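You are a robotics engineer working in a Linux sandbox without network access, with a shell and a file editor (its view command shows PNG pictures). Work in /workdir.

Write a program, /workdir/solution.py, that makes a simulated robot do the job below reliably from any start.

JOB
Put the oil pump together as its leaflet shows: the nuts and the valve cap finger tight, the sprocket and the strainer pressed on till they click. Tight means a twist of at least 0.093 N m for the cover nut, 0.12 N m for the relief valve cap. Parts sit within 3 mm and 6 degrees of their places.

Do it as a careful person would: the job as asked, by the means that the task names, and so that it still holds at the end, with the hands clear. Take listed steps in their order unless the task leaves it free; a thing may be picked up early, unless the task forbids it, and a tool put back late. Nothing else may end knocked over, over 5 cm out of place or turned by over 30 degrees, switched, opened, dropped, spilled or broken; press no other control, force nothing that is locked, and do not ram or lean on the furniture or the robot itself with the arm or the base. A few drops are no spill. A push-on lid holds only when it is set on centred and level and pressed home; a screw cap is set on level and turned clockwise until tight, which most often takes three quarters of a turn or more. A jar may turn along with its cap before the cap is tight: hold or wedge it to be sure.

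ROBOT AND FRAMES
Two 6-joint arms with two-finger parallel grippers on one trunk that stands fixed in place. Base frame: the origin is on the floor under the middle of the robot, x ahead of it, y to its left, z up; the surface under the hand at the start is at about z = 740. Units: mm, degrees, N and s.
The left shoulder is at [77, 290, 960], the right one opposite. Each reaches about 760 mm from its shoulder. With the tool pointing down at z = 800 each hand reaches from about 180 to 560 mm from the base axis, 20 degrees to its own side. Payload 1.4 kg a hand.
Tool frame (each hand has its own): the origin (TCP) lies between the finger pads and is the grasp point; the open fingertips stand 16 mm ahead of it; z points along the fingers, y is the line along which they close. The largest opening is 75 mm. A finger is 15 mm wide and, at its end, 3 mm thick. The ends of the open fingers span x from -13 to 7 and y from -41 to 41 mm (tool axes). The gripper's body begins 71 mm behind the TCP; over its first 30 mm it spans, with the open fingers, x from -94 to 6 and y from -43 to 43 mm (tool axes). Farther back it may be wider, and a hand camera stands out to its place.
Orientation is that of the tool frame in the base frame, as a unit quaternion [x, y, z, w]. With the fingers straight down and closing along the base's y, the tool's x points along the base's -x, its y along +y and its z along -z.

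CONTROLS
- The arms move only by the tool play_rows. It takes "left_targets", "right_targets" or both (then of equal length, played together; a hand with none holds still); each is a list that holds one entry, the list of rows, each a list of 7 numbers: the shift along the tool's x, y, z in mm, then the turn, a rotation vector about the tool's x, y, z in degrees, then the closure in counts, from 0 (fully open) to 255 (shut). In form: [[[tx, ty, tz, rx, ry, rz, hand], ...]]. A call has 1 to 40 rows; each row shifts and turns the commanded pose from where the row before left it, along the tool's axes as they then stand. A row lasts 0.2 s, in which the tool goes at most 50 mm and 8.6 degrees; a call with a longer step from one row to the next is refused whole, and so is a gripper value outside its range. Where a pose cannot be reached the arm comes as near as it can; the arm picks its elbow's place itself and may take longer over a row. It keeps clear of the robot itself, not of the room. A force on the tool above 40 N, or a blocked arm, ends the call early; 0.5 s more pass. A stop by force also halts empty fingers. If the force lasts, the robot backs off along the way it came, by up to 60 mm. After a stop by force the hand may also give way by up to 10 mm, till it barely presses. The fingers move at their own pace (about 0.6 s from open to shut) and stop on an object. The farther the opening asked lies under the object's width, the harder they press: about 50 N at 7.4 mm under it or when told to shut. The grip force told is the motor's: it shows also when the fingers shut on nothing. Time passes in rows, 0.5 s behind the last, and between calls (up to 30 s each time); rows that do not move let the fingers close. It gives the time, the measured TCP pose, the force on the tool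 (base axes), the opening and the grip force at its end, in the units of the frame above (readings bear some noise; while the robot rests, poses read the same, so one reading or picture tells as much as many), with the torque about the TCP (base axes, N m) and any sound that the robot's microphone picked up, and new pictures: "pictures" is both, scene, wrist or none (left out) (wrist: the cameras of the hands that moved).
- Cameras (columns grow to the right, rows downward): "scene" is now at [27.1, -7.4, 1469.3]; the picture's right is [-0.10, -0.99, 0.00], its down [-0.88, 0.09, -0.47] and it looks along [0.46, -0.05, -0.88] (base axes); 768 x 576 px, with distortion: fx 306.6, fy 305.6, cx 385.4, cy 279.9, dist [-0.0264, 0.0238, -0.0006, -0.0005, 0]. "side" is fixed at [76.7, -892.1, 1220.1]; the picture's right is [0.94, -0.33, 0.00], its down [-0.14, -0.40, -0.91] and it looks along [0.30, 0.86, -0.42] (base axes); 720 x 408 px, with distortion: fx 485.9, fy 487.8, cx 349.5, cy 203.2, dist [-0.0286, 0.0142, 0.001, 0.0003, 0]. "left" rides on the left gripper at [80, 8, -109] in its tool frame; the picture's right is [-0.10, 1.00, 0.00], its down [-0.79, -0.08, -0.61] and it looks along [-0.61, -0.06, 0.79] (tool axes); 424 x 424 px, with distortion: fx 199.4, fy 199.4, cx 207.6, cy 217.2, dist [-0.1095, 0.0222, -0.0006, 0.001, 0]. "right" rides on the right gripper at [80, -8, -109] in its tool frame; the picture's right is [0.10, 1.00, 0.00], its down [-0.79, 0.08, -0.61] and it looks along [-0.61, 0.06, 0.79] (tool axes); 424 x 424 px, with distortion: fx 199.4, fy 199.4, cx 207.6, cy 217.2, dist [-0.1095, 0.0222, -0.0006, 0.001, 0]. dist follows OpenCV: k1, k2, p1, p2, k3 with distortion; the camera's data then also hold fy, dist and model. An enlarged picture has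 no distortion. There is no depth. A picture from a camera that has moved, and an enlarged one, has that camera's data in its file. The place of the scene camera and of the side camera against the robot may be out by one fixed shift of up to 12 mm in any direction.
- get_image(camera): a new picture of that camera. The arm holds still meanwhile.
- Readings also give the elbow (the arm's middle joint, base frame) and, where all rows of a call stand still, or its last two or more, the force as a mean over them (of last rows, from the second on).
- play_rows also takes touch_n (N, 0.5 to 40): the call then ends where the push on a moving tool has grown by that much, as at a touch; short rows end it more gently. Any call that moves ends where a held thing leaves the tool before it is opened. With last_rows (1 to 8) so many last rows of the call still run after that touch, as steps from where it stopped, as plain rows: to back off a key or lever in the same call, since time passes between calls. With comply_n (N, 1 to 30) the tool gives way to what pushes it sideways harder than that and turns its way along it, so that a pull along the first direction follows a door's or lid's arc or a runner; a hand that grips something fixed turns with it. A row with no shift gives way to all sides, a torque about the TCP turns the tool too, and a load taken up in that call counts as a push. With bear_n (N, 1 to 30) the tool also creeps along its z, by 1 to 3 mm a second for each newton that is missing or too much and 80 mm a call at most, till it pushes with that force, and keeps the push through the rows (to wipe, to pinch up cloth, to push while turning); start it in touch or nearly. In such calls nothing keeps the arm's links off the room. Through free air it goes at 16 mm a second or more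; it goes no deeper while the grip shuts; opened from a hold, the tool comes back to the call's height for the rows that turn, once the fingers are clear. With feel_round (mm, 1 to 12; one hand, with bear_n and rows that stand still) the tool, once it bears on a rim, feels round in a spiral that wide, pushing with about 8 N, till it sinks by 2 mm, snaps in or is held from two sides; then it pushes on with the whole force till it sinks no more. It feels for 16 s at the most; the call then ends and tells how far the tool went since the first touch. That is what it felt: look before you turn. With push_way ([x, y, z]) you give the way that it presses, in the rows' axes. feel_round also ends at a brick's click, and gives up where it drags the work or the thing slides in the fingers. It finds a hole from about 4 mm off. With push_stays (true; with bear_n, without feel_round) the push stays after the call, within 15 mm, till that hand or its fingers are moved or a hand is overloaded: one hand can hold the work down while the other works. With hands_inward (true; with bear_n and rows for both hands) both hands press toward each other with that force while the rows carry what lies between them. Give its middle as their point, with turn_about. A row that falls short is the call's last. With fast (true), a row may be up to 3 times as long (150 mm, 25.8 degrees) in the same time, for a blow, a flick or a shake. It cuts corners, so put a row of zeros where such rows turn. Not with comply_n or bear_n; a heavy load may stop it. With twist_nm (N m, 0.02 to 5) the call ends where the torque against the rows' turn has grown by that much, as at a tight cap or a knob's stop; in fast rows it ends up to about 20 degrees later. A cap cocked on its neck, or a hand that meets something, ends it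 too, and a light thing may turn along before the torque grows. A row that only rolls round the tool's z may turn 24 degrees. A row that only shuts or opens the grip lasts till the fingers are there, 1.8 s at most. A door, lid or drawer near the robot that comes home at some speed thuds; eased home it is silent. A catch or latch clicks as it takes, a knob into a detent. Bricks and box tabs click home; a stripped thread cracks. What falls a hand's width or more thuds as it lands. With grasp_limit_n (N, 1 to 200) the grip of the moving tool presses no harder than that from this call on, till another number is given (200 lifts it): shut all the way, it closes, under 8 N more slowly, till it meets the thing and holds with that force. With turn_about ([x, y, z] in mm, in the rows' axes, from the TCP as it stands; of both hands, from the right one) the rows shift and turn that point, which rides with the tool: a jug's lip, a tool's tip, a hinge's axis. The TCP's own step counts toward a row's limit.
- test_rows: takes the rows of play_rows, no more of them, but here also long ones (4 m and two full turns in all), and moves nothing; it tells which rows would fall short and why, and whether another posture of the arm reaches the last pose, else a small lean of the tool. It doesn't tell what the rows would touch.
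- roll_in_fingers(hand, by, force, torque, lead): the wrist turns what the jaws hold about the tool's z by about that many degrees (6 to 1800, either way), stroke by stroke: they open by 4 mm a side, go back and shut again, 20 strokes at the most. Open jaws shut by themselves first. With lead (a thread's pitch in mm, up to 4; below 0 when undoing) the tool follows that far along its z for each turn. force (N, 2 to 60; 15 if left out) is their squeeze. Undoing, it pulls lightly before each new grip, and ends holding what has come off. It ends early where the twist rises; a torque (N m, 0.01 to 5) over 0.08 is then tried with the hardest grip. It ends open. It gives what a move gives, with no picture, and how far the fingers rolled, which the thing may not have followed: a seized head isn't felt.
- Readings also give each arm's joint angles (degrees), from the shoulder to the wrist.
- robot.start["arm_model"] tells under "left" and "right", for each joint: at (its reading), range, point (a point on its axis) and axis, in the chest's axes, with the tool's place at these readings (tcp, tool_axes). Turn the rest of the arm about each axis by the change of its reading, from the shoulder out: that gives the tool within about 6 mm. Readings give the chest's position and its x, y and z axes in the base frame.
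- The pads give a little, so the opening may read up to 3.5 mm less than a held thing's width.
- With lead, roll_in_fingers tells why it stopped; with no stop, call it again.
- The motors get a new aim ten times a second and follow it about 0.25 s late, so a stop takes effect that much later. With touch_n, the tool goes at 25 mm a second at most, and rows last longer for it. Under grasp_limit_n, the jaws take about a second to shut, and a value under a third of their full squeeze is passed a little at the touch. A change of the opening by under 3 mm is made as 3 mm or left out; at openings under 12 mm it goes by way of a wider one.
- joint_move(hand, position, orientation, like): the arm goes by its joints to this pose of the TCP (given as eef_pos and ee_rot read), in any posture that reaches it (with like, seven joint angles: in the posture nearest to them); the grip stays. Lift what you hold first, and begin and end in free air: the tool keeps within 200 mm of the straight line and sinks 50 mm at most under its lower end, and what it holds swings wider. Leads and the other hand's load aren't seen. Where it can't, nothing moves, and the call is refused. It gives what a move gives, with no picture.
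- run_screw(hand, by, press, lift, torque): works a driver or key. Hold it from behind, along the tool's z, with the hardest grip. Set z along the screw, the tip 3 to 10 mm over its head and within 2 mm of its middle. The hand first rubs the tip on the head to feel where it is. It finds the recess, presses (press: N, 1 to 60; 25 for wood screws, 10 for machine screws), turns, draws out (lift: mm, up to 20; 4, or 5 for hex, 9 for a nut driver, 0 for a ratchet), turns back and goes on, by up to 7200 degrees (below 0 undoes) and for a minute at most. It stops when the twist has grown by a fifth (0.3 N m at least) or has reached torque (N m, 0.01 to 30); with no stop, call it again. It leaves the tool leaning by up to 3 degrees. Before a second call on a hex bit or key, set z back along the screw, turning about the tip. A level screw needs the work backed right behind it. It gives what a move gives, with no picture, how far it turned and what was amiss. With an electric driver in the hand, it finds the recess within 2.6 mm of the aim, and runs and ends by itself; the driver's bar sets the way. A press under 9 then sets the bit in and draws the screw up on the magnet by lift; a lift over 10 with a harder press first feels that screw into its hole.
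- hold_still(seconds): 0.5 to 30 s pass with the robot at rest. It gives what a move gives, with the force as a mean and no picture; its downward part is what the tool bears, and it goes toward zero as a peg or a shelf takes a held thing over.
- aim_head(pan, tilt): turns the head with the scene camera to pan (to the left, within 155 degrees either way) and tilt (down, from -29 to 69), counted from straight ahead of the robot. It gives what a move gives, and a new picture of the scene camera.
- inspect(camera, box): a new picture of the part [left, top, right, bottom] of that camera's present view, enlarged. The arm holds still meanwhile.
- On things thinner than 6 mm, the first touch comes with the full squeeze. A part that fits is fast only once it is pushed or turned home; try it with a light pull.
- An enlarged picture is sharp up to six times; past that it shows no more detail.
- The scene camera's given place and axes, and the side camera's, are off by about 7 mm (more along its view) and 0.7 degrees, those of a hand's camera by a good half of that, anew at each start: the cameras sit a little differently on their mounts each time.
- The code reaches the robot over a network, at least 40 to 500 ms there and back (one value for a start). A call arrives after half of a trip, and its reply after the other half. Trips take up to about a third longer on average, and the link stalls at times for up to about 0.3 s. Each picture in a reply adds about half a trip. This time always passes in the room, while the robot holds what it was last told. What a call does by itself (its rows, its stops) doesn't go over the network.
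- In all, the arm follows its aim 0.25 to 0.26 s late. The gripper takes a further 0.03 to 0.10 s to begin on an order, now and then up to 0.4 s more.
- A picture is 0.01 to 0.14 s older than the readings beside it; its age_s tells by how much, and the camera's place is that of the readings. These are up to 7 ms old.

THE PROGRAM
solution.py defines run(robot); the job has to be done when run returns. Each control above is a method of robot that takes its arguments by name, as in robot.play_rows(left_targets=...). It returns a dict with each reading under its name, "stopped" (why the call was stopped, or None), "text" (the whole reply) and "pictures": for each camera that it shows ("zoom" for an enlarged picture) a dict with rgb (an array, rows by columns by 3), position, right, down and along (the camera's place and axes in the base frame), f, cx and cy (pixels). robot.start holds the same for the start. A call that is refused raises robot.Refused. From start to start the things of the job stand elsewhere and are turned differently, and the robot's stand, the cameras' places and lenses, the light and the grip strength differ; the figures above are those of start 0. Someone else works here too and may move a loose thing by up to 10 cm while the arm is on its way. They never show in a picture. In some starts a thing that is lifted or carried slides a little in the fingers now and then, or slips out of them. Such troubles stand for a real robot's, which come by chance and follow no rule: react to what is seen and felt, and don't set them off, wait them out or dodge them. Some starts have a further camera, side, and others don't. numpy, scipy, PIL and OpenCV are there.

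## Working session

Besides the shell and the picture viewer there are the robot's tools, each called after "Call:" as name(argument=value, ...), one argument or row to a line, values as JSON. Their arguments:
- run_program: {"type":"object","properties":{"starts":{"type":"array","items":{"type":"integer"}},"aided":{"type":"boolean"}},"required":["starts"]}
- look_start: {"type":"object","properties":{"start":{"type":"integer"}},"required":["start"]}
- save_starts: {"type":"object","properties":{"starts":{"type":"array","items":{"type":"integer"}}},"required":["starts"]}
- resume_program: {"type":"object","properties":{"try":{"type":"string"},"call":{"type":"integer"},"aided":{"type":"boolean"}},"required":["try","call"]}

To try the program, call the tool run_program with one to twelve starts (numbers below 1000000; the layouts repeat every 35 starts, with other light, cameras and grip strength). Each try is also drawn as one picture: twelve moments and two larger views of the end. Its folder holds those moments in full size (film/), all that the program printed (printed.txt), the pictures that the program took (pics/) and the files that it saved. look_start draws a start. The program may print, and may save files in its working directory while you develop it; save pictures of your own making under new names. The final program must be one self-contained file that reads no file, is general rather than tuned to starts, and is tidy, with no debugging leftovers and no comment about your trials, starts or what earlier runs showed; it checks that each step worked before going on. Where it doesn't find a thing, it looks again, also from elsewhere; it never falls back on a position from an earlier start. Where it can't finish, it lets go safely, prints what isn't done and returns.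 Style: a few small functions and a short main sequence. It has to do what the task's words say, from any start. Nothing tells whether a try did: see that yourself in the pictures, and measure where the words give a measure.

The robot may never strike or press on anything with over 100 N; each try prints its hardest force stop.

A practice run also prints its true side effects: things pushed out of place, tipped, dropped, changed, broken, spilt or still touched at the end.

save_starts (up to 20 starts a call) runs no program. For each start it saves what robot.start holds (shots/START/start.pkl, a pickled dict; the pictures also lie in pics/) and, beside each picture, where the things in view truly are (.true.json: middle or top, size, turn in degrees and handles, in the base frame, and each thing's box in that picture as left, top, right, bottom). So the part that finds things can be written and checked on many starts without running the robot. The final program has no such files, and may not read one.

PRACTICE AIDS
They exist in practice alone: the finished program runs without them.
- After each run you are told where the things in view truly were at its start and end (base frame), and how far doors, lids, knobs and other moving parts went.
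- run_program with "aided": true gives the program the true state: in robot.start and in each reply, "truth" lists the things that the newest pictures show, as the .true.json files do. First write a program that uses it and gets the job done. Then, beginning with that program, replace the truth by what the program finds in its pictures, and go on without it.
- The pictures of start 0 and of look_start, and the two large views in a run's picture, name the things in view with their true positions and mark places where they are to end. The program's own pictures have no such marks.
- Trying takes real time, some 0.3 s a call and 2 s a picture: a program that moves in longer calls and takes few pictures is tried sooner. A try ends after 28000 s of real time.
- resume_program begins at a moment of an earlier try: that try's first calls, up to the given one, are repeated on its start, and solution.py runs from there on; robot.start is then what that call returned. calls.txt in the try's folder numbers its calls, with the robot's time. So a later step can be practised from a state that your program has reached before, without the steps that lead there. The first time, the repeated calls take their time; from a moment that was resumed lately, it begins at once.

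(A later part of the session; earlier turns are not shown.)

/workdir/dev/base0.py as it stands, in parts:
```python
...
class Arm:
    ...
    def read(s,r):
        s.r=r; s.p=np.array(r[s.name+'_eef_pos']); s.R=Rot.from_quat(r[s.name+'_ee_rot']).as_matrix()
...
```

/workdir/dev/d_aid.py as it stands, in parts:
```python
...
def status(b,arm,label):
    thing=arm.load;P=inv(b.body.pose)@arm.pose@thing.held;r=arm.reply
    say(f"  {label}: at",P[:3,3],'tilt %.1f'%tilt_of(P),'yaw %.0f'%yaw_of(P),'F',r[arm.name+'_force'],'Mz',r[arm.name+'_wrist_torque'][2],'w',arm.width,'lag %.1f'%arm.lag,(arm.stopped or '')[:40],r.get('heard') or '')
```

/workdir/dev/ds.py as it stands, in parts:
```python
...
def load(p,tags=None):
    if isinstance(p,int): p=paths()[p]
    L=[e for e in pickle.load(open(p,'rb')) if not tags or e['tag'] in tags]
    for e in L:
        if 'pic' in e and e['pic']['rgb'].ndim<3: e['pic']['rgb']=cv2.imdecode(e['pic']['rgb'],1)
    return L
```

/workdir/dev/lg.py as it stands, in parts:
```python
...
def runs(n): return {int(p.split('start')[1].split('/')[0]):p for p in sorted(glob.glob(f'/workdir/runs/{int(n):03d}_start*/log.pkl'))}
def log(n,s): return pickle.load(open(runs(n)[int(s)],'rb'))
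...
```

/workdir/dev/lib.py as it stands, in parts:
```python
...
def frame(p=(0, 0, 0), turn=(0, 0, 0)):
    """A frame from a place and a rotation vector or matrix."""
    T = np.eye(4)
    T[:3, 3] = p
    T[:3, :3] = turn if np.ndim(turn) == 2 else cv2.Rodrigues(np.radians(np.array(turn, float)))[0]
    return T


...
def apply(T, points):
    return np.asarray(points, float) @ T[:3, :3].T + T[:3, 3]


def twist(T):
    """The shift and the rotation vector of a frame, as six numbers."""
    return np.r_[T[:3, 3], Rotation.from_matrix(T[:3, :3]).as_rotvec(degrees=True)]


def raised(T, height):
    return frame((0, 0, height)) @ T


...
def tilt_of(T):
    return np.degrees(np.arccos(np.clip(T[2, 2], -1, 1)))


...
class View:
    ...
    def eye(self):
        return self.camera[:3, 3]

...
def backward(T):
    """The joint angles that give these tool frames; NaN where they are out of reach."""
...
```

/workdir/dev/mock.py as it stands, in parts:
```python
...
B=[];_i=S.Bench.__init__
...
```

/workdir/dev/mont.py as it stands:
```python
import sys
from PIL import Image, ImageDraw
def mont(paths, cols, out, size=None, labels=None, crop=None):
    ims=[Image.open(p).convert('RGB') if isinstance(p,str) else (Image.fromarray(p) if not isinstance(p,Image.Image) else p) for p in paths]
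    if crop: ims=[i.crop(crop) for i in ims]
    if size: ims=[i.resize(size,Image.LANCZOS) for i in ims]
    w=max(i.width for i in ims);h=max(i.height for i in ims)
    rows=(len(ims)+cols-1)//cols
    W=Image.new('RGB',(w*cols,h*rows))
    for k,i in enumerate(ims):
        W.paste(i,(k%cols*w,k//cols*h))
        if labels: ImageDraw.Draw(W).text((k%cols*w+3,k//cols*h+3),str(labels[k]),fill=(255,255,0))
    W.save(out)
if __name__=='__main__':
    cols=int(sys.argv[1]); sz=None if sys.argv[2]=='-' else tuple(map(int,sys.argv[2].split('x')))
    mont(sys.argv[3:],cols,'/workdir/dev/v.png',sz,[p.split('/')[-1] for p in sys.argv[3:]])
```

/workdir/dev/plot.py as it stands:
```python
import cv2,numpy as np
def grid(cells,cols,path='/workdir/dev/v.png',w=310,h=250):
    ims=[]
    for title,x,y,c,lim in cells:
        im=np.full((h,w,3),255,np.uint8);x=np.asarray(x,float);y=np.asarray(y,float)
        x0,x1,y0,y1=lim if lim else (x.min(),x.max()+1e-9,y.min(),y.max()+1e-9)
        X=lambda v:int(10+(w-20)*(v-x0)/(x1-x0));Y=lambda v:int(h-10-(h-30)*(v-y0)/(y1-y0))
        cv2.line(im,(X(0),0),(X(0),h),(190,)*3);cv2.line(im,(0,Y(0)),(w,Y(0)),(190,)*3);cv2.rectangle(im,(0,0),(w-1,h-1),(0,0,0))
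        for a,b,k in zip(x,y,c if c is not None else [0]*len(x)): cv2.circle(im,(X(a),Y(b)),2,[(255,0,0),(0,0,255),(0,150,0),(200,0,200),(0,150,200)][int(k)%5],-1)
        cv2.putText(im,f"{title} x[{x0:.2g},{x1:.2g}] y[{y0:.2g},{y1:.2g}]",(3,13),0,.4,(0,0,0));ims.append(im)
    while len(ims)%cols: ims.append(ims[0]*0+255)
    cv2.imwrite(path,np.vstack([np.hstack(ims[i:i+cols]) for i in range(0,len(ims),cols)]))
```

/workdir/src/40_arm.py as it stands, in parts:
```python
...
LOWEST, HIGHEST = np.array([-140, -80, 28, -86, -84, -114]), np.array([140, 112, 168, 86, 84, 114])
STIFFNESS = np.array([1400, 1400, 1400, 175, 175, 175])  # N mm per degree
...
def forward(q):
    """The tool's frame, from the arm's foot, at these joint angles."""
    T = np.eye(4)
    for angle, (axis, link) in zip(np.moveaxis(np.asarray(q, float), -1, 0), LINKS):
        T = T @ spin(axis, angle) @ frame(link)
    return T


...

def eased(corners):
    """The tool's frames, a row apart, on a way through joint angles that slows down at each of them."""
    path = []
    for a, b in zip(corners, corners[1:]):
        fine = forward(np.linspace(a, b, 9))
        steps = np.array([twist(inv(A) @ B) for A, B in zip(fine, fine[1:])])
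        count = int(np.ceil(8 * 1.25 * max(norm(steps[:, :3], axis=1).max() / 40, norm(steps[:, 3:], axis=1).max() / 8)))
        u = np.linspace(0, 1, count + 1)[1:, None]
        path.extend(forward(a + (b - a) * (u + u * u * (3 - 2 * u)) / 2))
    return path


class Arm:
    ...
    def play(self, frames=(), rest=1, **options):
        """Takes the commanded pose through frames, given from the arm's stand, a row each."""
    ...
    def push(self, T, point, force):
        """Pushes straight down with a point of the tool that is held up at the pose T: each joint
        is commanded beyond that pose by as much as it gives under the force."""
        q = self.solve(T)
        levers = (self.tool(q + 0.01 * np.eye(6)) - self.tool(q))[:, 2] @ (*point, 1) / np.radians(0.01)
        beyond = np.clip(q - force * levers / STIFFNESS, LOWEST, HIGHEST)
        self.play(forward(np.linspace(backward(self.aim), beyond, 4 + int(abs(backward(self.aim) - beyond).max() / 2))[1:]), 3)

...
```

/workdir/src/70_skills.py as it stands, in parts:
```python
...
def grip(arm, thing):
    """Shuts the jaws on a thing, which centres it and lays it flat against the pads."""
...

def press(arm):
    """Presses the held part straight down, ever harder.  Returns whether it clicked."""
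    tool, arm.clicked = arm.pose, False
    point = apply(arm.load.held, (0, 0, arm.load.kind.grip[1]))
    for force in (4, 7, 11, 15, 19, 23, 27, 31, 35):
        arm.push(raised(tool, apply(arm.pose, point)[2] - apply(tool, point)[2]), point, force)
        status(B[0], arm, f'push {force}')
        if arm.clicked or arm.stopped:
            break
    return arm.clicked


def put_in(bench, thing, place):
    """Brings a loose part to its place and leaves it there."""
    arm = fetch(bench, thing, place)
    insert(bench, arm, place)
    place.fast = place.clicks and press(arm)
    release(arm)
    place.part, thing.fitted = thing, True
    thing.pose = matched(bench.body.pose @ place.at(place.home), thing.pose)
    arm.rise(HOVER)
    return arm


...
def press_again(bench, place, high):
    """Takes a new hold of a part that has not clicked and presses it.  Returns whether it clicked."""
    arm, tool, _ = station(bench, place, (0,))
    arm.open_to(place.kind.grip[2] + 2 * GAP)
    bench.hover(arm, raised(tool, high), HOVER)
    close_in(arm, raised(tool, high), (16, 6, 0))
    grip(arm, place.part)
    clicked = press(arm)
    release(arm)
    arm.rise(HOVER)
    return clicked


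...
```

```bash
cd /workdir/dev; export OPENBLAS_NUM_THREADS=1; cat > ed.py <<'E'
def sub(f,a,b):
    s=open('/workdir/'+f).read();assert s.count(a)==1,(f,a,s.count(a));open('/workdir/'+f,'w').write(s.replace(a,b))
def cut(f,a,b,new):
    s=open('/workdir/'+f).read();i=s.index(a);j=s.index(b,i) if b else len(s);open('/workdir/'+f,'w').write(s[:i]+new+s[j:])
E
python3 - <<'E'
from ed import *
cut('src/40_arm.py','        beyond = np.clip(q','    def ease','''        way = twist(inv(self.aim) @ forward(np.clip(q - force * levers / STIFFNESS, LOWEST, HIGHEST)))
        shares = np.linspace(0, 1, 4 + int(norm(way) / 6))[1:]
        self.play([self.aim @ frame(u * way[:3], u * way[3:]) for u in shares], rest=3)

''')
cut('src/70_skills.py','def press(arm)','def put_in','''def press(arm, place):
    """Presses the held part straight down, ever harder.  Returns whether it clicked."""
    tool, arm.clicked, sunk = arm.pose, False, 0
    point = apply(arm.load.held, (0, 0, place.kind.grip[1]))
    for force in (4, 7, 11, 15, 19, 23, 27, 31, 35):
        arm.push(raised(tool, -sunk), point, force)
        status(B[0], arm, f'push {force}')
        sunk = apply(tool, point)[2] - apply(arm.pose, point)[2]
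        if arm.clicked or arm.stopped or sunk > place.release - place.home + 8:
            break
    return arm.clicked


''')
sub('src/70_skills.py','and press(arm)','and press(arm, place)')
sub('src/70_skills.py','clicked = press(arm)','clicked = press(arm, place)')
E
python3 build.py d_log.py d_aid.py d_e3.py; python3 mock.py 28 8 32 29 2>&1 | cut -c1-400 | tail -40
```

```text
cpu 3 calls 135 looks 60
start 28 time 360 looks 62
   TROUBLE the strainer is not home
cpu 7 calls 254 looks 93
start 8 time 692 looks 97
   TROUBLE the valve cap is not home
   TROUBLE the strainer is not home
cpu 10 calls 156 looks 63
start 32 time 385 looks 66
   TROUBLE the sprocket is not home
   TROUBLE the strainer is not home
   TROUBLE no way was found to bring the nut to its place
cpu 13 calls 200 looks 80
start 29 time 492 looks 83
   TROUBLE the sprocket is not home
   TROUBLE the strainer is not home
```

Call:
run_program(
  starts=[28,13,19,32,0,29,30,8],
  aided=true,
)

```text
start 28: the program ran to its end; ended at 407 s after 212 calls; force stops 0; side effects: none; picture: runs/017_start28/film.png
truly, at the start (base frame, mm): oil pump body middle [491.0, -49.0, 776.0], turned -93.0 degrees; drive gear middle [437.0, 193.0, 782.0], turned 67.0 degrees; idler gear middle [385.0, 110.0, 753.0], turned 71.0 degrees; pump cover middle [337.0, -57.0, 755.0], turned -91.0 degrees; relief plunger middle [622.0, -183.0, 751.0], turned -121.0 degrees; relief spring middle [600.0, -238.0, 754.0], turned -26.0 degrees; cover nut middle [412.0, -507.0, 746.0], turned 80.0 degrees; cover nut middle [406.0, -413.0, 746.0], turned -98.0 degrees; cover nut middle [603.0, -330.0, 746.0], turned -92.0 degrees; drive sprocket middle [387.0, 324.0, 750.0], turned 8.0 degrees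; relief valve cap middle [310.0, -305.0, 749.0], turned 96.0 degrees; pickup strainer middle [577.0, -425.0, 774.0], turned -110.0 degrees; valve board middle [527.0, -347.0, 752.0], turned -86.0 degrees; gear board middle [537.0, 260.0, 749.0], turned -90.0 degrees
truly, at the end (base frame, mm): oil pump body middle [491.0, -49.0, 776.0], turned -93.0 degrees; drive gear middle [437.0, 193.0, 782.0], turned 67.0 degrees; idler gear middle [385.0, 110.0, 753.0], turned 71.0 degrees; pump cover middle [337.0, -57.0, 755.0], turned -91.0 degrees; relief plunger middle [486.0, -143.0, 767.0], turned -126.0 degrees; relief spring middle [486.0, -143.0, 792.0], turned -12.0 degrees; cover nut middle [412.0, -507.0, 746.0], turned 80.0 degrees; cover nut middle [406.0, -413.0, 746.0], turned -98.0 degrees; cover nut middle [603.0, -330.0, 746.0], turned -92.0 degrees; drive sprocket middle [387.0, 324.0, 750.0], turned 8.0 degrees; relief valve cap middle [486.0, -143.0, 816.0], turned -122.0 degrees; pickup strainer middle [495.0, 43.0, 806.0], turned -52.0 degrees; brake pad box right front ear middle [-74.0, -617.0, 741.0], turned to -0.0 degrees (shut 90.0, open 0.0)
truly, parts that move: brake pad box right front ear turns from 90 (shut) to 0 (open) degrees: -0 at the start, -0 to -0 on the way, -0 at the end
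cpu 15 calls 149 looks 62

start 13: the program ran to its end; ended at 526 s after 242 calls; force stops 0; side effects: none; picture: runs/017_start13/film.png
truly, at the start (base frame, mm): oil pump body middle [340.0, 59.0, 776.0], turned 44.0 degrees; drive gear middle [563.0, 297.0, 782.0], turned -161.0 degrees; idler gear middle [380.0, 231.0, 753.0], turned 4.0 degrees; pump cover middle [330.0, 397.0, 755.0], turned 41.0 degrees; relief plunger middle [275.0, -320.0, 751.0], turned 95.0 degrees; relief spring middle [575.0, 118.0, 754.0], turned 1.0 degrees; cover nut middle [528.0, -46.0, 746.0], turned 23.0 degrees; cover nut middle [564.0, -123.0, 746.0], turned 64.0 degrees; cover nut middle [370.0, -149.0, 746.0], turned 126.0 degrees; drive sprocket middle [457.0, 250.0, 761.0], turned 83.0 degrees; relief valve cap middle [579.0, 81.0, 749.0], turned -72.0 degrees; pickup strainer middle [440.0, -339.0, 757.0], turned -148.0 degrees; gear board middle [466.0, 376.0, 749.0], turned -89.0 degrees; valve board middle [464.0, -214.0, 752.0], turned -75.0 degrees
truly, at the end (base frame, mm): oil pump body middle [340.0, 59.0, 776.0], turned 44.0 degrees; drive gear middle [328.0, 48.0, 798.0], turned 153.0 degrees; idler gear middle [380.0, 231.0, 753.0], turned 4.0 degrees; pump cover middle [330.0, 397.0, 755.0], turned 41.0 degrees; relief plunger middle [408.0, 124.0, 767.0], turned -135.0 degrees; relief spring middle [409.0, 123.0, 792.0], turned -43.0 degrees; cover nut middle [528.0, -46.0, 746.0], turned 23.0 degrees; cover nut middle [564.0, -123.0, 746.0], turned 64.0 degrees; cover nut middle [370.0, -149.0, 746.0], turned 126.0 degrees; drive sprocket middle [328.0, 48.0, 833.0], turned -147.0 degrees; relief valve cap middle [408.0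, 124.0, 816.0], turned -46.0 degrees; pickup strainer middle [440.0, -339.0, 757.0], turned -148.0 degrees; gear board middle [466.0, 376.0, 749.0], turned -89.0 degrees; brake pad box right front ear middle [-124.0, -517.0, 741.0], turned to -0.0 degrees (shut 90.0, open 0.0); valve board middle [464.0, -214.0, 752.0], turned -75.0 degrees; brake pad box inner wall middle [-76.0, -630.0, 741.0], turned to 0.0 degrees (shut 90.0, open 0.0)
truly, parts that move: brake pad box right front ear turns from 90 (shut) to 0 (open) degrees: -0 at the start, -0 to -0 on the way, -0 at the end; brake pad box inner wall turns from 90 (shut) to 0 (open) degrees: 0 at the start, 0 to 0 on the way, 0 at the end
cpu 17 calls 168 looks 71

start 19: the program ran to its end; ended at 850 s after 446 calls; force stops 0; side effects: none; picture: runs/017_start19/film.png
truly, at the start (base frame, mm): oil pump body middle [431.0, -23.0, 776.0], turned -88.0 degrees; drive gear middle [561.0, 221.0, 782.0], turned 157.0 degrees; idler gear middle [397.0, 395.0, 753.0], turned 108.0 degrees; pump cover middle [354.0, 258.0, 755.0], turned -80.0 degrees; relief plunger middle [538.0, -275.0, 751.0], turned 105.0 degrees; relief spring middle [578.0, -405.0, 754.0], turned -60.0 degrees; cover nut middle [235.0, -49.0, 746.0], turned -141.0 degrees; cover nut middle [578.0, -214.0, 746.0], turned -117.0 degrees; cover nut middle [373.0, -301.0, 746.0], turned 20.0 degrees; drive sprocket middle [555.0, -41.0, 750.0], turned 175.0 degrees; relief valve cap middle [358.0, -264.0, 749.0], turned 28.0 degrees; pickup strainer middle [327.0, -183.0, 757.0], turned 73.0 degrees; gear board middle [474.0, 275.0, 749.0], turned -85.0 degrees; valve board middle [477.0, -320.0, 752.0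], turned -90.0 degrees
truly, at the end (base frame, mm): oil pump body middle [431.0, -23.0, 776.0], turned -88.0 degrees; drive gear middle [431.0, -7.0, 798.0], turned 122.0 degrees; idler gear middle [432.0, -39.0, 779.0], turned -7.0 degrees; pump cover middle [432.0, -23.0, 807.0], turned -88.0 degrees; relief plunger middle [538.0, -275.0, 751.0], turned 105.0 degrees; relief spring middle [578.0, -405.0, 754.0], turned -60.0 degrees; cover nut middle [433.0, -70.0, 806.0], turned -167.0 degrees; cover nut middle [460.0, 24.0, 806.0], turned -88.0 degrees; cover nut middle [373.0, -301.0, 746.0], turned 20.0 degrees; drive sprocket middle [555.0, -41.0, 750.0], turned 175.0 degrees; relief valve cap middle [358.0, -264.0, 749.0], turned 28.0 degrees; pickup strainer middle [428.0, 69.0, 806.0], turned -160.0 degrees; valve board middle [477.0, -320.0, 752.0], turned -90.0 degrees; gear board middle [474.0, 275.0, 749.0], turned -85.0 degrees
cpu 23 calls 338 looks 106

start 32: the program ran to its end; ended at 486 s after 294 calls; force stops 0; side effects: none; picture: runs/017_start32/film.png
truly, at the start (base frame, mm): oil pump body middle [460.0, 36.0, 776.0], turned -90.0 degrees; drive gear middle [330.0, 81.0, 782.0], turned -81.0 degrees; idler gear middle [558.0, 147.0, 753.0], turned -86.0 degrees; pump cover middle [320.0, 289.0, 755.0], turned -77.0 degrees; relief plunger middle [356.0, -135.0, 751.0], turned -44.0 degrees; relief spring middle [584.0, -11.0, 754.0], turned 168.0 degrees; cover nut middle [606.0, -286.0, 746.0], turned -83.0 degrees; cover nut middle [331.0, -51.0, 746.0], turned 133.0 degrees; cover nut middle [560.0, -125.0, 746.0], turned 16.0 degrees; drive sprocket middle [362.0, 407.0, 750.0], turned 53.0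 degrees; relief valve cap middle [482.0, -321.0, 749.0], turned -54.0 degrees; pickup strainer middle [390.0, -452.0, 757.0], turned -103.0 degrees; gear board middle [487.0, 310.0, 749.0], turned -90.0 degrees; valve board middle [455.0, -239.0, 752.0], turned -107.0 degrees
truly, at the end (base frame, mm): oil pump body middle [460.0, 36.0, 776.0], turned -90.0 degrees; drive gear middle [461.0, 52.0, 798.0], turned -90.0 degrees; idler gear middle [460.0, 20.0, 779.0], turned -157.0 degrees; pump cover middle [461.0, 36.0, 807.0], turned -90.0 degrees; relief plunger middle [356.0, -135.0, 751.0], turned -44.0 degrees; relief spring middle [584.0, -11.0, 754.0], turned 168.0 degrees; cover nut middle [430.0, 82.0, 814.0], turned 145.0 degrees; cover nut middle [331.0, -51.0, 746.0], turned 133.0 degrees; cover nut middle [560.0, -125.0, 746.0], turned 16.0 degrees; drive sprocket middle [461.0, 52.0, 833.0], turned -149.0 degrees; relief valve cap middle [482.0, -321.0, 749.0], turned -54.0 degrees; pickup strainer middle [460.0, 128.0, 806.0], turned 175.0 degrees; valve board middle [455.0, -239.0, 752.0], turned -107.0 degrees; gear board middle [487.0, 310.0, 749.0], turned -90.0 degrees; brake pad box right front ear middle [-124.0, -567.0, 741.0], turned to -0.0 degrees (shut 90.0, open 0.0)
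truly, parts that move: brake pad box right front ear turns from 90 (shut) to 0 (open) degrees: -0 at the start, -0 to -0 on the way, -0 at the end
cpu 21 calls 214 looks 78

start 0: the program ran to its end; ended at 702 s after 349 calls; force stops 0; side effects: none; picture: runs/017_start0/film.png
truly, at the start (base frame, mm): oil pump body middle [487.0, -41.0, 776.0], turned -34.0 degrees; drive gear middle [630.0, 237.0, 782.0], turned 123.0 degrees; idler gear middle [416.0, 391.0, 753.0], turned -116.0 degrees; pump cover middle [265.0, 141.0, 755.0], turned 175.0 degrees; relief plunger middle [500.0, -483.0, 751.0], turned -18.0 degrees; relief spring middle [326.0, -28.0, 754.0], turned 151.0 degrees; cover nut middle [305.0, -247.0, 746.0], turned 133.0 degrees; cover nut middle [379.0, -333.0, 746.0], turned 5.0 degrees; cover nut middle [420.0, -456.0, 746.0], turned 2.0 degrees; drive sprocket middle [359.0, 264.0, 750.0], turned -179.0 degrees; relief valve cap middle [314.0, -443.0, 749.0], turned 179.0 degrees; pickup strainer middle [577.0, -209.0, 757.0], turned 86.0 degrees; gear board middle [487.0, 260.0, 749.0], turned -90.0 degrees; valve board middle [477.0, -320.0, 752.0], turned -90.0 degrees
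truly, at the end (base frame, mm): oil pump body middle [487.0, -41.0, 776.0], turned -34.0 degrees; drive gear middle [474.0, -32.0, 798.0], turned 86.0 degrees; idler gear middle [416.0, 391.0, 753.0], turned -116.0 degrees; pump cover middle [487.0, -42.0, 807.0], turned -34.0 degrees; relief plunger middle [500.0, -483.0, 751.0], turned -18.0 degrees; relief spring middle [326.0, -28.0, 754.0], turned 151.0 degrees; cover nut middle [526.0, -67.0, 806.0], turned -100.0 degrees; cover nut middle [379.0, -333.0, 746.0], turned 5.0 degrees; cover nut middle [420.0, -456.0, 746.0], turned 2.0 degrees; drive sprocket middle [474.0, -32.0, 833.0], turned 116.0 degrees; relief valve cap middle [314.0, -443.0, 749.0], turned 179.0 degrees; pickup strainer middle [411.0, 10.0, 806.0], turned -40.0 degrees; valve board middle [477.0, -320.0, 752.0], turned -90.0 degrees; gear board middle [487.0, 260.0, 749.0], turned -90.0 degrees
cpu 19 calls 264 looks 83

start 29: the program ran to its end; ended at 342 s after 220 calls; force stops 0; side effects: none; picture: runs/017_start29/film.png
truly, at the start (base frame, mm): oil pump body middle [452.0, -24.0, 776.0], turned -85.0 degrees; drive gear middle [591.0, 295.0, 782.0], turned -141.0 degrees; idler gear middle [406.0, 334.0, 753.0], turned 1.0 degrees; pump cover middle [347.0, 208.0, 755.0], turned -106.0 degrees; relief plunger middle [550.0, -150.0, 751.0], turned 176.0 degrees; relief spring middle [343.0, -384.0, 754.0], turned 112.0 degrees; cover nut middle [339.0, -97.0, 746.0], turned -134.0 degrees; cover nut middle [293.0, 53.0, 746.0], turned 115.0 degrees; cover nut middle [380.0, -369.0, 746.0], turned -142.0 degrees; drive sprocket middle [434.0, 413.0, 750.0], turned -70.0 degrees; relief valve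 cap middle [332.0, -153.0, 749.0], turned 10.0 degrees; pickup strainer middle [350.0, -294.0, 757.0], turned 138.0 degrees; gear board middle [487.0, 260.0, 749.0], turned -90.0 degrees; valve board middle [477.0, -320.0, 752.0], turned -90.0 degrees
truly, at the end (base frame, mm): oil pump body middle [452.0, -24.0, 776.0], turned -85.0 degrees; drive gear middle [450.0, -9.0, 798.0], turned -170.0 degrees; idler gear middle [453.0, -40.0, 779.0], turned -23.0 degrees; pump cover middle [452.0, -25.0, 807.0], turned -85.0 degrees; relief plunger middle [550.0, -150.0, 751.0], turned 176.0 degrees; relief spring middle [343.0, -384.0, 754.0], turned 112.0 degrees; cover nut middle [339.0, -97.0, 746.0], turned -134.0 degrees; cover nut middle [293.0, 53.0, 746.0], turned 115.0 degrees; cover nut middle [380.0, -369.0, 746.0], turned -142.0 degrees; drive sprocket middle [450.0, -9.0, 833.0], turned -159.0 degrees; relief valve cap middle [332.0, -153.0, 749.0], turned 10.0 degrees; pickup strainer middle [444.0, 67.0, 806.0], turned 156.0 degrees; valve board middle [477.0, -320.0, 752.0], turned -90.0 degrees
cpu 17 calls 155 looks 63

start 30: the program ran to its end; ended at 614 s after 351 calls; force stops 1, the hardest at 40 N; side effects: none; picture: runs/017_start30/film.png
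truly, at the start (base frame, mm): oil pump body middle [411.0, -63.0, 776.0], turned 85.0 degrees; drive gear middle [637.0, 304.0, 782.0], turned 168.0 degrees; idler gear middle [560.0, 203.0, 753.0], turned -117.0 degrees; pump cover middle [327.0, 175.0, 755.0], turned -116.0 degrees; relief plunger middle [523.0, -57.0, 751.0], turned 76.0 degrees; relief spring middle [582.0, -396.0, 754.0], turned -90.0 degrees; cover nut middle [399.0, -392.0, 746.0], turned -3.0 degrees; cover nut middle [289.0, -164.0, 746.0], turned -57.0 degrees; cover nut middle [270.0, -478.0, 746.0], turned -173.0 degrees; drive sprocket middle [414.0, 297.0, 750.0], turned 54.0 degrees; relief valve cap middle [561.0, -293.0, 749.0], turned -135.0 degrees; pickup strainer middle [565.0, -187.0, 757.0], turned 34.0 degrees; gear board middle [487.0, 210.0, 749.0], turned -90.0 degrees; valve board middle [505.0, -384.0, 752.0], turned -96.0 degrees
truly, at the end (base frame, mm): oil pump body middle [411.0, -63.0, 776.0], turned 85.0 degrees; drive gear middle [410.0, -79.0, 798.0], turned 116.0 degrees; idler gear middle [413.0, -47.0, 779.0], turned 166.0 degrees; pump cover middle [412.0, -62.0, 807.0], turned 85.0 degrees; relief plunger middle [523.0, -57.0, 751.0], turned 76.0 degrees; relief spring middle [582.0, -396.0, 754.0], turned -90.0 degrees; cover nut middle [437.0, -112.0, 806.0], turned 72.0 degrees; cover nut middle [289.0, -164.0, 746.0], turned -57.0 degrees; cover nut middle [270.0, -478.0, 746.0], turned -173.0 degrees; drive sprocket middle [410.0, -79.0, 833.0], turned -44.0 degrees; relief valve cap middle [561.0, -293.0, 749.0], turned -135.0 degrees; pickup strainer middle [404.0, -155.0, 806.0], turned 100.0 degrees; valve board middle [505.0, -384.0,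 752.0], turned -96.0 degrees
cpu 20 calls 259 looks 90

start 8: the program ran to its end; ended at 524 s after 295 calls; force stops 0; side effects: none; picture: runs/017_start8/film.png
truly, at the start (base frame, mm): oil pump body middle [402.0, 15.0, 776.0], turned -159.0 degrees; drive gear middle [255.0, 308.0, 782.0], turned -55.0 degrees; idler gear middle [335.0, 221.0, 753.0], turned 18.0 degrees; pump cover middle [215.0, 196.0, 755.0], turned 176.0 degrees; relief plunger middle [315.0, -332.0, 748.0], turned -92.0 degrees; relief spring middle [289.0, -199.0, 754.0], turned -145.0 degrees; cover nut middle [227.0, -92.0, 746.0], turned -60.0 degrees; cover nut middle [566.0, -65.0, 746.0], turned 155.0 degrees; cover nut middle [349.0, -192.0, 746.0], turned -25.0 degrees; drive sprocket middle [396.0, 404.0, 750.0], turned 29.0 degrees; relief valve cap middle [222.0, -372.0, 749.0], turned -174.0 degrees; pickup strainer middle [424.0, -166.0, 757.0], turned 63.0 degrees; valve board middle [383.0, -359.0, 752.0], turned -81.0 degrees; gear board middle [424.0, 256.0, 749.0], turned -88.0 degrees
truly, at the end (base frame, mm): oil pump body middle [402.0, 15.0, 776.0], turned -159.0 degrees; drive gear middle [417.0, 20.0, 798.0], turned -59.0 degrees; idler gear middle [387.0, 9.0, 779.0], turned -148.0 degrees; pump cover middle [215.0, 196.0, 755.0], turned 176.0 degrees; relief plunger middle [314.0, -19.0, 767.0], turned -53.0 degrees; relief spring middle [316.0, -20.0, 792.0], turned 14.0 degrees; cover nut middle [227.0, -92.0, 746.0], turned -60.0 degrees; cover nut middle [566.0, -65.0, 746.0], turned 155.0 degrees; cover nut middle [349.0, -192.0, 746.0], turned -25.0 degrees; drive sprocket middle [396.0, 404.0, 750.0], turned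 29.0 degrees; relief valve cap middle [314.0, -19.0, 816.0], turned 42.0 degrees; pickup strainer middle [488.0, 48.0, 806.0], turned -164.0 degrees; valve board middle [383.0, -359.0, 752.0], turned -81.0 degrees; gear board middle [424.0, 256.0, 749.0], turned -88.0 degrees
cpu 20 calls 209 looks 83
```

```bash
cd /workdir/dev; export OPENBLAS_NUM_THREADS=1; cat says.py; python3 says.py 17 | grep -v "stroke\|plan\|seen\|push" | cut -c1-190
```

```text
from lg import *
for s in [int(x) for x in sys.argv[2:]] or runs(sys.argv[1]):
    print('=====',s)
    for i,e in enumerate(log(sys.argv[1],s)):
        if e['tag']=='say': print(i,e['text'][:260])
===== 0
23 left cal [1.4 0.9 0.4 1.9 0.9 1.5 1.1 0.9] off [-0.4  0.5  0.5  2.4 -0.9  2. ] mag 1.0054 mount [-2.  -0.5 -0.6]
42 right cal [2.  0.9 0.8 1.  0.7 1.  1.4 1. ] off [ 0.1  0.6  0.1 -2.2  1.2 -0.7] mag 1.0001 mount [ 2.3 -0.5 -2.8]
43 >> drive gear t 104.5
73   fed [1.1 0.4 4.5] over 6: at [-14.8   0.2  15.4] tilt 0.5 yaw 121 F [-1.2, 1.3, 6.9] Mz 0.03 w 11.2 lag 7.6  
80 >> cover t 153.2
115   fed [0.8 0.9 4.4] over 6: at [ 0.6  1.4 51.7] tilt 0.9 yaw -0 F [-0.4, -0.3, 3.8] Mz 0.06 w 26.5 lag 7.7  
122 >> nut t 215.1
147   fed [-0.1 -0.   6.3] over 6: at [45.5  1.6 68.1] tilt 0.1 yaw -19 F [-0.6, -1.6, 3.2] Mz 0.04 w 12.0 lag 9.0  
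149   started [ 1.2 -1.5  5.9]: at [47.5  1.1 67.7] tilt 0.3 yaw -129 F [-3.4, -2.4, 2.6] Mz 0.0 w 12.0 lag 10.5  
311 >> sprocket t 530.6
336   fed [ 0.1 -0.6  1. ] over 0: at [-15.5  -0.3  90.2] tilt 0.3 yaw 150 F [0.3, 1.4, 0.0] Mz -0.01 w 22.9 lag -1.3  
353 >> strainer t 587.7
379   fed [ 1.   0.5 -0.2] over 0: at [-93.4   1.   40. ] tilt 0.6 yaw 151 F [-0.6, -0.2, -0.1] Mz 0.04 w 46.8 lag -0.4  
===== 13
23 left cal [0.7 0.3 1.1 1.2 1.  0.7 1.4 0.9] off [-0.8  0.2  1.3  0.1 -3.5 -1.8] mag 0.9945 mount [ 5.1 -2.6 -3.7]
42 right cal [0.4 0.9 0.4 0.2 0.7 0.6 0.7 0.6] off [ 0.6  0.3  2.  -0.4  1.   1.9] mag 0.9911 mount [-8.5  3.4  3.8]
43 >> plunger t 122.2
68   fed [-1.  -0.5 -1.3] over 0: at [96.   1.1 62.4] tilt 0.7 yaw -170 F [0.7, -0.1, 1.3] Mz -0.02 w 14.5 lag 1.9  
74   bore 0.5479495525360107 [92.6  0.1 51.2]
76 >> spring t 166.9
102   fed [ 1.9 -2.1 -1.3] over 0: at [92.4 -4.  59. ] tilt 1.6 yaw -90 F [2.1, -1.7, 0.3] Mz 0.0 w 13.0 lag 3.1  
108   bore 0.5547263026237488 [94.2  0.5 37.9]
110 >> valve cap t 221.6
134   fed [-0.3  0.6  6.3] over 6: at [93.4 -1.2 70.3] tilt 0.2 yaw -30 F [-3.2, 1.6, 5.2] Mz -0.04 w 20.8 lag 8.0  
136   started [-0.7  0.5  5.1]: at [93.1 -0.9 69.1] tilt 0.4 yaw -169 F [-2.0, 1.8, 3.1] Mz 0.01 w 20.8 lag 8.7  
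203 >> strainer t 392.2
204 TROUBLE no way was found to bring the strainer to its place
208 >> drive gear t 397.1
237   fed [ 0.6 -1.4  4.2] over 6: at [-17.2  -3.3  14.4] tilt 1.2 yaw 109 F [0.1, 0.9, 8.7] Mz 0.02 w 11.2 lag 10.8  
244 >> sprocket t 450.8
270   fed [0.1 0.1 0.1] over 0: at [-14.2   0.3  89.2] tilt 0.2 yaw 30 F [-0.4, 0.0, -1.4] Mz 0.04 w 23.0 lag -0.6  
===== 19
23 left cal [1.  1.4 1.5 0.5 0.8 0.5 0.1 0.5] off [-0.3  0.1  0.7 -2.4 -1.4 -1.3] mag 0.9986 mount [ 3.2 -0.4 -2.4]
42 right cal [0.8 1.3 0.6 0.9 0.9 0.5 0.8 0.3] off [ 0.7  0.3  0.9 -3.3  1.7  3.4] mag 1.0001 mount [ 3.7 -0.8 -4.8]
43 >> drive gear t 103.3
74   fed [ 1.7 -1.4  4.7] over 6: at [-13.3   2.1  15.6] tilt 1.3 yaw -150 F [1.1, 0.1, 6.5] Mz 0.02 w 11.2 lag 11.0  
81 >> idler gear t 149.2
107   fed [ 0.1  0.1 -0.7] over 0: at [17.   0.2 39.9] tilt 0.3 yaw 82 F [-1.2, 0.3, -1.1] Mz -0.02 w 36.2 lag -1.1  
114 >> cover t 189.2
146   fed [-0.3  0.1  6.1] over 6: at [ 1.8  0.2 52.6] tilt 0.2 yaw -0 F [-0.1, -0.1, 6.7] Mz -0.02 w 27.2 lag 10.6  
153 >> nut t 238.4
178   fed [ 0.2 -0.3  7. ] over 6: at [48.2  1.1 67.2] tilt 0.1 yaw -31 F [2.0, 1.1, 7.7] Mz -0.07 w 12.0 lag 9.5  
180   started [-1.2  0.3  7. ]: at [47.6 -0.3 67.1] tilt 0.3 yaw -120 F [-0.8, -0.5, 5.0] Mz 0.02 w 12.0 lag 11.4  
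296 >> nut t 487.3
322   fed [-0.1 -0.3  6.8] over 6: at [-47.9  29.6  67.9] tilt 0.4 yaw 50 F [-2.8, -2.7, 3.2] Mz -0.05 w 12.0 lag 10.8  
324   started [0.5 0.1 5.9]: at [-48.2  30.2  67.1] tilt 0.8 yaw -69 F [-2.6, -3.3, 2.2] Mz 0.01 w 12.0 lag 12.0  
489 >> strainer t 781.4
515   fed [ 0.5 -0.3 -2.4] over 0: at [-92.5  -1.3  36.5] tilt 0.4 yaw 58 F [1.0, 2.7, -1.5] Mz -0.05 w 46.8 lag -0.5  
===== 28
23 left cal [0.4 0.3 0.4 1.3 0.5 0.5 0.6 0.6] off [-0.3  0.6 -0.2 -2.6 -0.3 -3.7] mag 1.0048 mount [-0.2  0.4 -0.8]
42 right cal [0.2 1.  0.8 1.2 0.4 0.8 0.1 0.5] off [-0.9  0.1  0.5 -0.4 -1.4  0.9] mag 1.0031 mount [ 3.9  2.4 -1.2]
43 >> strainer t 98.9
69   fed [ 0.1  0.4 -1.4] over 0: at [-94.5   1.2  38. ] tilt 0.9 yaw 41 F [-1.7, -0.7, 0.5] Mz 0.01 w 46.6 lag -0.1  
86 >> plunger t 156.5
111   fed [-0.5  0.5  0.2] over 0: at [93.6 -0.9 63.5] tilt 0.9 yaw -40 F [-0.3, -0.8, 0.0] Mz 0.0 w 14.2 lag 1.6  
117   bore 0.488720566034317 [94.2 -1.2 50.1]
119 >> spring t 193.2
144   fed [2.2 0.9 0. ] over 0: at [92.7  1.9 58.4] tilt 0.4 yaw 78 F [1.4, 0.3, 0.5] Mz -0.02 w 13.0 lag 4.2  
150   bore 0.5192597508430481 [94.2 -0.5 36.8]
152 >> valve cap t 230.8
180   fed [-0.6 -0.6  6. ] over 6: at [93.3 -0.9 70.7] tilt 0.6 yaw -30 F [-1.7, -1.9, 2.5] Mz 0.03 w 20.9 lag 7.7  
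182   started [-0.6  0.   5. ]: at [92.7 -0.9 69.7] tilt 0.3 yaw -180 F [-1.7, -1.3, 3.8] Mz 0.03 w 20.9 lag 8.8  
===== 29
23 left cal [1.9 1.2 1.6 1.2 1.1 1.3 1.  1.2] off [-0.5  0.1 -1.2 -5.9 -1.5 -0. ] mag 1.0114 mount [ 1.5  1.5 -0.8]
42 right cal [0.7 1.2 0.5 0.6 1.1 1.1 1.1 0.3] off [ 0.3 -0.2  1.3  2.1  0.3 -2.7] mag 1.0018 mount [ 3.5 -1.2 -2. ]
43 >> drive gear t 89.1
72   fed [ 0.7 -1.5  5.5] over 6: at [-13.6   0.2  16.1] tilt 0.1 yaw -40 F [-0.9, 1.2, 4.8] Mz -0.04 w 11.0 lag 7.0  
79 >> idler gear t 126.9
104   fed [ 0.2 -0.6 -0.7] over 0: at [18.3  0.1 40.6] tilt 0.2 yaw 62 F [0.7, 0.6, 1.3] Mz -0.05 w 38.8 lag 0.3  
111 >> cover t 158.7
145   fed [1.1 0.9 5.1] over 6: at [ 0.5  1.3 52.8] tilt 0.5 yaw 0 F [0.1, 1.4, 6.2] Mz -0.07 w 26.8 lag 10.1  
152 >> sprocket t 202.7
178   fed [-0.2  0.1  1. ] over 0: at [-15.1  -0.7  90.5] tilt 0.4 yaw -54 F [0.1, 1.3, -1.1] Mz -0.01 w 22.8 lag 2.3  
195 >> strainer t 248.7
221   fed [-0.2  0.6 -1.1] over 0: at [-92.5   1.2  38.5] tilt 0.3 yaw 111 F [-1.0, -2.7, -0.3] Mz 0.04 w 46.5 lag -2.8  
256 >> nut t 332.1
257 TROUBLE no way was found to bring the nut to its place
===== 30
23 left cal [1.1 0.8 1.2 0.5 0.8 0.6 0.5 0.2] off [ 0.7 -0.1  1.  -2.7  2.8 -0.7] mag 1.0030 mount [ 0.3 -1.2 -0.5]
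42 right cal [1.4 1.9 0.5 0.6 0.2 0.2 0.6 0.7] off [ 0.2 -0.1  1.2 -0.6  1.7 -0.3] mag 0.9996 mount [-2.4 -1.3  1.2]
43 >> drive gear t 94.4
72   fed [ 0.8 -0.3  5.2] over 6: at [-18.6  -1.2  15.5] tilt 0.5 yaw 30 F [-1.2, 1.6, 6.9] Mz -0.02 w 11.3 lag 9.5  
79 >> idler gear t 134.7
105   fed [0.3 0.4 0.1] over 0: at [15.9 -0.4 42.2] tilt 0.5 yaw 82 F [-0.2, 0.3, -0.4] Mz 0.02 w 36.6 lag -0.4  
112 >> cover t 167.1
145   fed [-0.4 -0.3  6.5] over 6: at [ 1.2 -1.6 52. ] tilt 0.9 yaw 0 F [1.4, -0.4, 5.0] Mz -0.08 w 27.1 lag 11.6  
152 >> nut t 214.2
177   fed [-0.1 -0.1  6.9] over 6: at [-44.9 -30.2  68.6] tilt 0.2 yaw 40 F [-0.8, -0.3, 4.9] Mz 0.04 w 12.0 lag 9.3  
179   started [-1.  -0.9  6.1]: at [-45.8 -29.4  67.8] tilt 0.4 yaw -109 F [-0.1, -0.9, 5.6] Mz 0.04 w 12.0 lag 10.5  
309 >> sprocket t 460.2
336   fed [-0.4  1.1 -0.8] over 0: at [-16.9  -0.1  88.5] tilt 0.9 yaw -130 F [1.2, -1.1, -0.5] Mz -0.03 w 23.0 lag -1.4  
353 >> strainer t 510.9
380   fed [-1.  -1.   4.9] over 0: at [-95.5   1.4  47.6] tilt 1.0 yaw -139 F [-3.3, -0.8, 4.3] Mz 0.02 w 46.9 lag 8.8  
382   wiggled [-1.7 -1.  -1.4]: at [-95.6   2.1  41.3] tilt 1.2 yaw -139 F [-1.0, 0.5, 2.3] Mz 0.05 w 46.9 lag 2.4  
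===== 32
23 left cal [1.7 1.2 0.2 0.6 0.5 0.8 0.5 0.7] off [-0.1  0.1  1.8  0.8  0.2  2.1] mag 1.0051 mount [ 1.   2.3 -2.2]
42 right cal [0.6 1.1 0.8 1.  0.8 0.2 1.  0.7] off [-0.3  0.6  1.  -0.  -0.2  4.2] mag 1.0005 mount [ 4.3 -0.5 -6.1]
43 >> drive gear t 88.0
72   fed [-0.6  0.2  3.6] over 6: at [-17.1   1.3  14.6] tilt 0.1 yaw -0 F [-0.2, -1.1, 2.8] Mz 0.01 w 11.0 lag 7.4  
79 >> idler gear t 129.0
106   fed [-0.2  0.2 -0.3] over 0: at [17.7  0.3 40.7] tilt 1.0 yaw -67 F [-0.1, 0.6, -0.9] Mz 0.01 w 38.7 lag 0.2  
113 >> cover t 167.0
147   fed [-0.4 -0.2  4.8] over 6: at [ 2.1  0.9 51.6] tilt 0.2 yaw -0 F [2.0, -0.2, 5.7] Mz -0.05 w 26.6 lag 9.9  
154 >> sprocket t 215.9
179   fed [0.4 1.3 0.2] over 0: at [-16.3   1.   89.8] tilt 0.5 yaw -60 F [-2.1, 1.7, -1.0] Mz 0.03 w 23.1 lag -3.0  
196 >> strainer t 263.9
244   fed [-0.1  1.1  8.7] over 0: at [-95.6  -0.6  47.1] tilt 1.1 yaw 139 F [-3.2, -0.8, 4.5] Mz 0.04 w 46.2 lag 11.8  
246   wiggled [-0.9  1.3 -2.2]: at [-95.9  -1.4  36.2] tilt 1.4 yaw 140 F [-0.2, 0.5, 1.2] Mz -0.1 w 46.2 lag 0.7  
288 >> nut t 393.3
336   fed [ 0.4 -0.   6.4] over 6: at [-47.4 -29.7  67.9] tilt 0.4 yaw 86 F [-4.1, 2.8, 6.7] Mz 0.02 w 12.1 lag 11.6  
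338   started [-0.7 -2.4  5.8]: at [-45.  -30.8  67.3] tilt 0.9 yaw -34 F [1.0, 0.0, 3.0] Mz 0.0 w 12.1 lag 12.9  
345 TROUBLE no way was found to reach the nut in its place
===== 8
23 left cal [1.6 0.6 0.5 0.9 0.6 1.4 0.6 0.7] off [-0.2  0.3  1.2 -0.8  0.7  1. ] mag 1.0014 mount [-5.4 -1.2  1.6]
42 right cal [0.9 0.2 0.4 1.  1.7 0.6 1.  0.5] off [-0.5  0.6  0.3 -1.4 -0.1 -6.3] mag 0.9944 mount [ 7.8 -0.8 -5.4]
43 >> plunger t 102.0
88   fed [0.9 0.2 0.2] over 0: at [95.   2.8 62.7] tilt 0.7 yaw -80 F [0.6, 1.4, 0.0] Mz 0.01 w 14.6 lag 0.4  
94   bore 0.6311599016189575 [93.9  2.  56.9]
96 >> spring t 169.4
120   fed [ 0.   0.2 -0.1] over 0: at [94.6  1.2 61.9] tilt 0.7 yaw -180 F [0.8, 0.9, 1.2] Mz 0.01 w 13.0 lag 1.9  
126   bore 0.6849891543388367 [93.2  1.  37.4]
128 >> valve cap t 205.1
152   fed [0.1 0.1 6.4] over 6: at [94.6  1.8 70.1] tilt 0.2 yaw -160 F [-1.2, -0.5, 4.6] Mz 0.01 w 20.9 lag 7.6  
154   started [0.5 1.  5.6]: at [93.8  1.1 69.3] tilt 0.7 yaw 20 F [-0.4, 0.5, 4.0] Mz 0.03 w 21.1 lag 8.8  
221 >> strainer t 354.2
247   fed [ 0.7  0.9 -0.1] over 0: at [-93.7  -2.2  39.8] tilt 0.8 yaw -159 F [0.1, -0.3, -0.4] Mz -0.04 w 46.5 lag 0.8  
282 >> drive gear t 439.3
311   fed [-0.3 -1.3  5.1] over 6: at [-16.2   1.4  15.6] tilt 0.3 yaw 100 F [0.0, 1.0, 5.9] Mz -0.01 w 11.2 lag 11.1  
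318 >> idler gear t 480.8
342   fed [-0.3  0.   0. ] over 0: at [14.9 -1.4 43.5] tilt 0.1 yaw 13 F [0.4, -1.0, 0.5] Mz 0.0 w 36.4 lag -1.7  
```

```bash
cd /workdir/dev; export OPENBLAS_NUM_THREADS=1; cat > t.py <<'E'
from lg import *
import re
from plot import grid
np.set_printoptions(precision=1,suppress=True,linewidth=200)
def jac(q):
    T=forward(q);J=[]
    for e in np.eye(6):
        U=forward(q+1e-3*e);J.append(np.r_[(U[:3,3]-T[:3,3])/1000,np.radians(twist(U@inv(T))[3:])]/np.radians(1e-3))
    return np.array(J).T
X=[]
for k,s in enumerate(runs(17)):
    L=log(17,s);line=[]
    for i,e in enumerate(L):
        if e['tag']=='move' and 'push' in e['by']:
            if not e['stopped']: X.append((backward(e['aim'])-e['q'],-jac(e['q']).T@np.r_[e['F'],e['M']],np.full(6,k)))
            t=L[i+1]['text'];line.append(f"{re.search(r'push (\d+)',t)[1]}:{np.array(e['F']).round().astype(int)} t{re.search(r'tilt (\S+)',t)[1]} z{t.split(']')[0].split()[-1]}"+(' SNAP' if 'snap' in t else '')+(' STOP' if e['stopped'] else ''));q=e['q'];lean=180-tilt_of(e['pose'])
        elif line and e['tag']=='move': print(s,'lean %.0f'%lean,q.round(),*(line[0:1]+line[2:3]+line[-2:]),sep=' | ');line=[]
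d,t,k=np.array(X).transpose(1,0,2);ok=np.isfinite(d).all(1);d,t,k=d[ok],t[ok],k[ok]
print([np.polyfit(d[:,j],t[:,j],1).round(3).tolist() for j in range(6)])
grid([(f"j{j}",d[:,j],t[:,j],k[:,0],None) for j in range(6)],3,w=500,h=400)
E
python3 t.py
```

```text
0 | lean 14 | [-49.  54.  60.  59. -12. 104.] | 4:[0 1 0] t0.6 z84.1 | 11:[ 0  0 11] t0.7 z81.2 | 15:[ 0  0 14] t0.9 z79.7 | 19:[ 1 -2 19] t1.1 z77.5 SNAP
0 | lean 35 | [ 23.  53.  74.  58. -36.  85.] | 4:[0 0 4] t0.3 z37.6 | 11:[-2 -1 13] t1.0 z34.6 | 23:[-4 -2 26] t2.3 z30.8 | 27:[-5 -2 28] t3.2 z23.7
0 | lean 8 | [-40.  45.  72.  51.   2.   1.] | 4:[1 0 4] t0.1 z32.9 | 11:[-1  1 12] t0.1 z31. | 19:[ 0  0 19] t0.1 z29.1 | 23:[ 0  0 22] t0.2 z27.5 SNAP
13 | lean 20 | [-59.  31. 103.  49. -15.  81.] | 4:[0 1 2] t1.0 z84.1 | 11:[-1  0 11] t1.1 z82.2 | 15:[ 0  0 15] t1.2 z81.5 | 19:[ 0  0 19] t1.3 z79.9 SNAP
19 | lean 66 | [ 64.  77.  44.  68.  63. -86.] | 4:[0 1 3] t0.5 z33. | 11:[-1 -2 11] t0.9 z30.1 | 15:[ 1  1 15] t1.0 z29. | 19:[-2 -1 20] t1.1 z27. SNAP
28 | lean 31 | [39. 49. 71. 30.  1.  1.] | 4:[ 0 -1  2] t0.5 z32.7 | 11:[ 0  0 11] t0.4 z30.4 | 15:[-2  0 15] t0.3 z28.7 | 19:[-1  0 19] t0.2 z26.3 SNAP
29 | lean 23 | [-36.  48.  68.  48.   2.  -1.] | 4:[0 0 2] t0.2 z85.4 | 11:[ 1  0 12] t0.3 z84.9 | 15:[-2  1 16] t0.6 z84.4 | 19:[-1  0 19] t1.1 z82.9 SNAP
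29 | lean 52 | [ 50.  32. 108. -13.  19.  19.] | 4:[2 1 1] t0.4 z33.8 | 11:[ 0  0 11] t0.9 z29.6 | 11:[ 0  0 11] t0.9 z29.6 | 15:[1 0 0] t0.5 z35. STOP
29 | lean 16 | [-29.  44.  74.  53.   0.  -4.] | 4:[0 0 4] t0.7 z33.9 | 11:[ 0  0 10] t0.9 z33.8 | 15:[ 2  1 17] t1.0 z33.9 | 19:[-2  1 20] t1.4 z32.8 SNAP
30 | lean 23 | [-48.  48.  68.  42.  -3.  -2.] | 4:[-1  0  2] t0.5 z84.8 | 11:[ 0  0 11] t0.6 z83.1 | 15:[ 0  1 14] t0.3 z82.4 | 19:[-2  1 18] t0.3 z80.5 SNAP
30 | lean 37 | [ 44.  35. 104.  48.  34. -76.] | 4:[0 0 4] t1.1 z39.5 | 11:[-1  0 11] t1.4 z36.8 | 31:[-5 -6 33] t3.7 z26.4 | 35:[1 0 1] t1.3 z39.6 STOP
30 | lean 0 | [ 15.  30. 101.  49.  -2.  81.] | 4:[1 0 4] t0.5 z27.6 | 11:[ 0  0 10] t0.4 z26.5 | 15:[ 0 -1 14] t0.3 z25.8 | 19:[-1 -1 18] t0.2 z24.4 SNAP
32 | lean 0 | [-38.  46.  71.  60.   1.  95.] | 4:[0 0 0] t0.3 z84.4 | 11:[ 1  0 11] t0.5 z82. | 15:[ 0  0 15] t0.6 z81. | 19:[ 1  0 18] t0.7 z79.2 SNAP
32 | lean 35 | [-43.  45.  89.  49. -34.  79.] | 4:[-1  0  4] t0.9 z34.3 | 11:[-3  1 12] t0.6 z30.9 | 27:[-3  3 29] t2.5 z22. | 31:[-5  5 33] t3.0 z18.1
32 | lean 0 | [-30.  39.  84.  55.   1.  88.] | 4:[ 0 -1  4] t0.4 z32.9 | 11:[ 0  0 10] t0.6 z31.3 | 15:[-1  0 14] t0.5 z30.3 | 19:[ 1 -1 18] t0.7 z28.7 SNAP
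8 | lean 44 | [38. 39. 92.  5. -2.  6.] | 4:[1 2 0] t0.4 z33.1 | 11:[-1  0 11] t0.3 z29.8 | 11:[-1  0 11] t0.3 z29.8 | 15:[-1 -1  0] t0.9 z34. STOP
8 | lean 16 | [-31.  50.  65.  50.  -0.  -3.] | 4:[ 0 -1  4] t0.2 z32.7 | 11:[ 0  0 12] t0.2 z30.7 | 15:[-1  0 14] t0.5 z30. | 19:[-1 -1 18] t0.7 z28.2 SNAP
[[-0.151, -0.024], [1.392, -0.176], [1.172, 0.449], [0.155, -0.016], [0.158, 0.005], [0.163, -0.019]]
```

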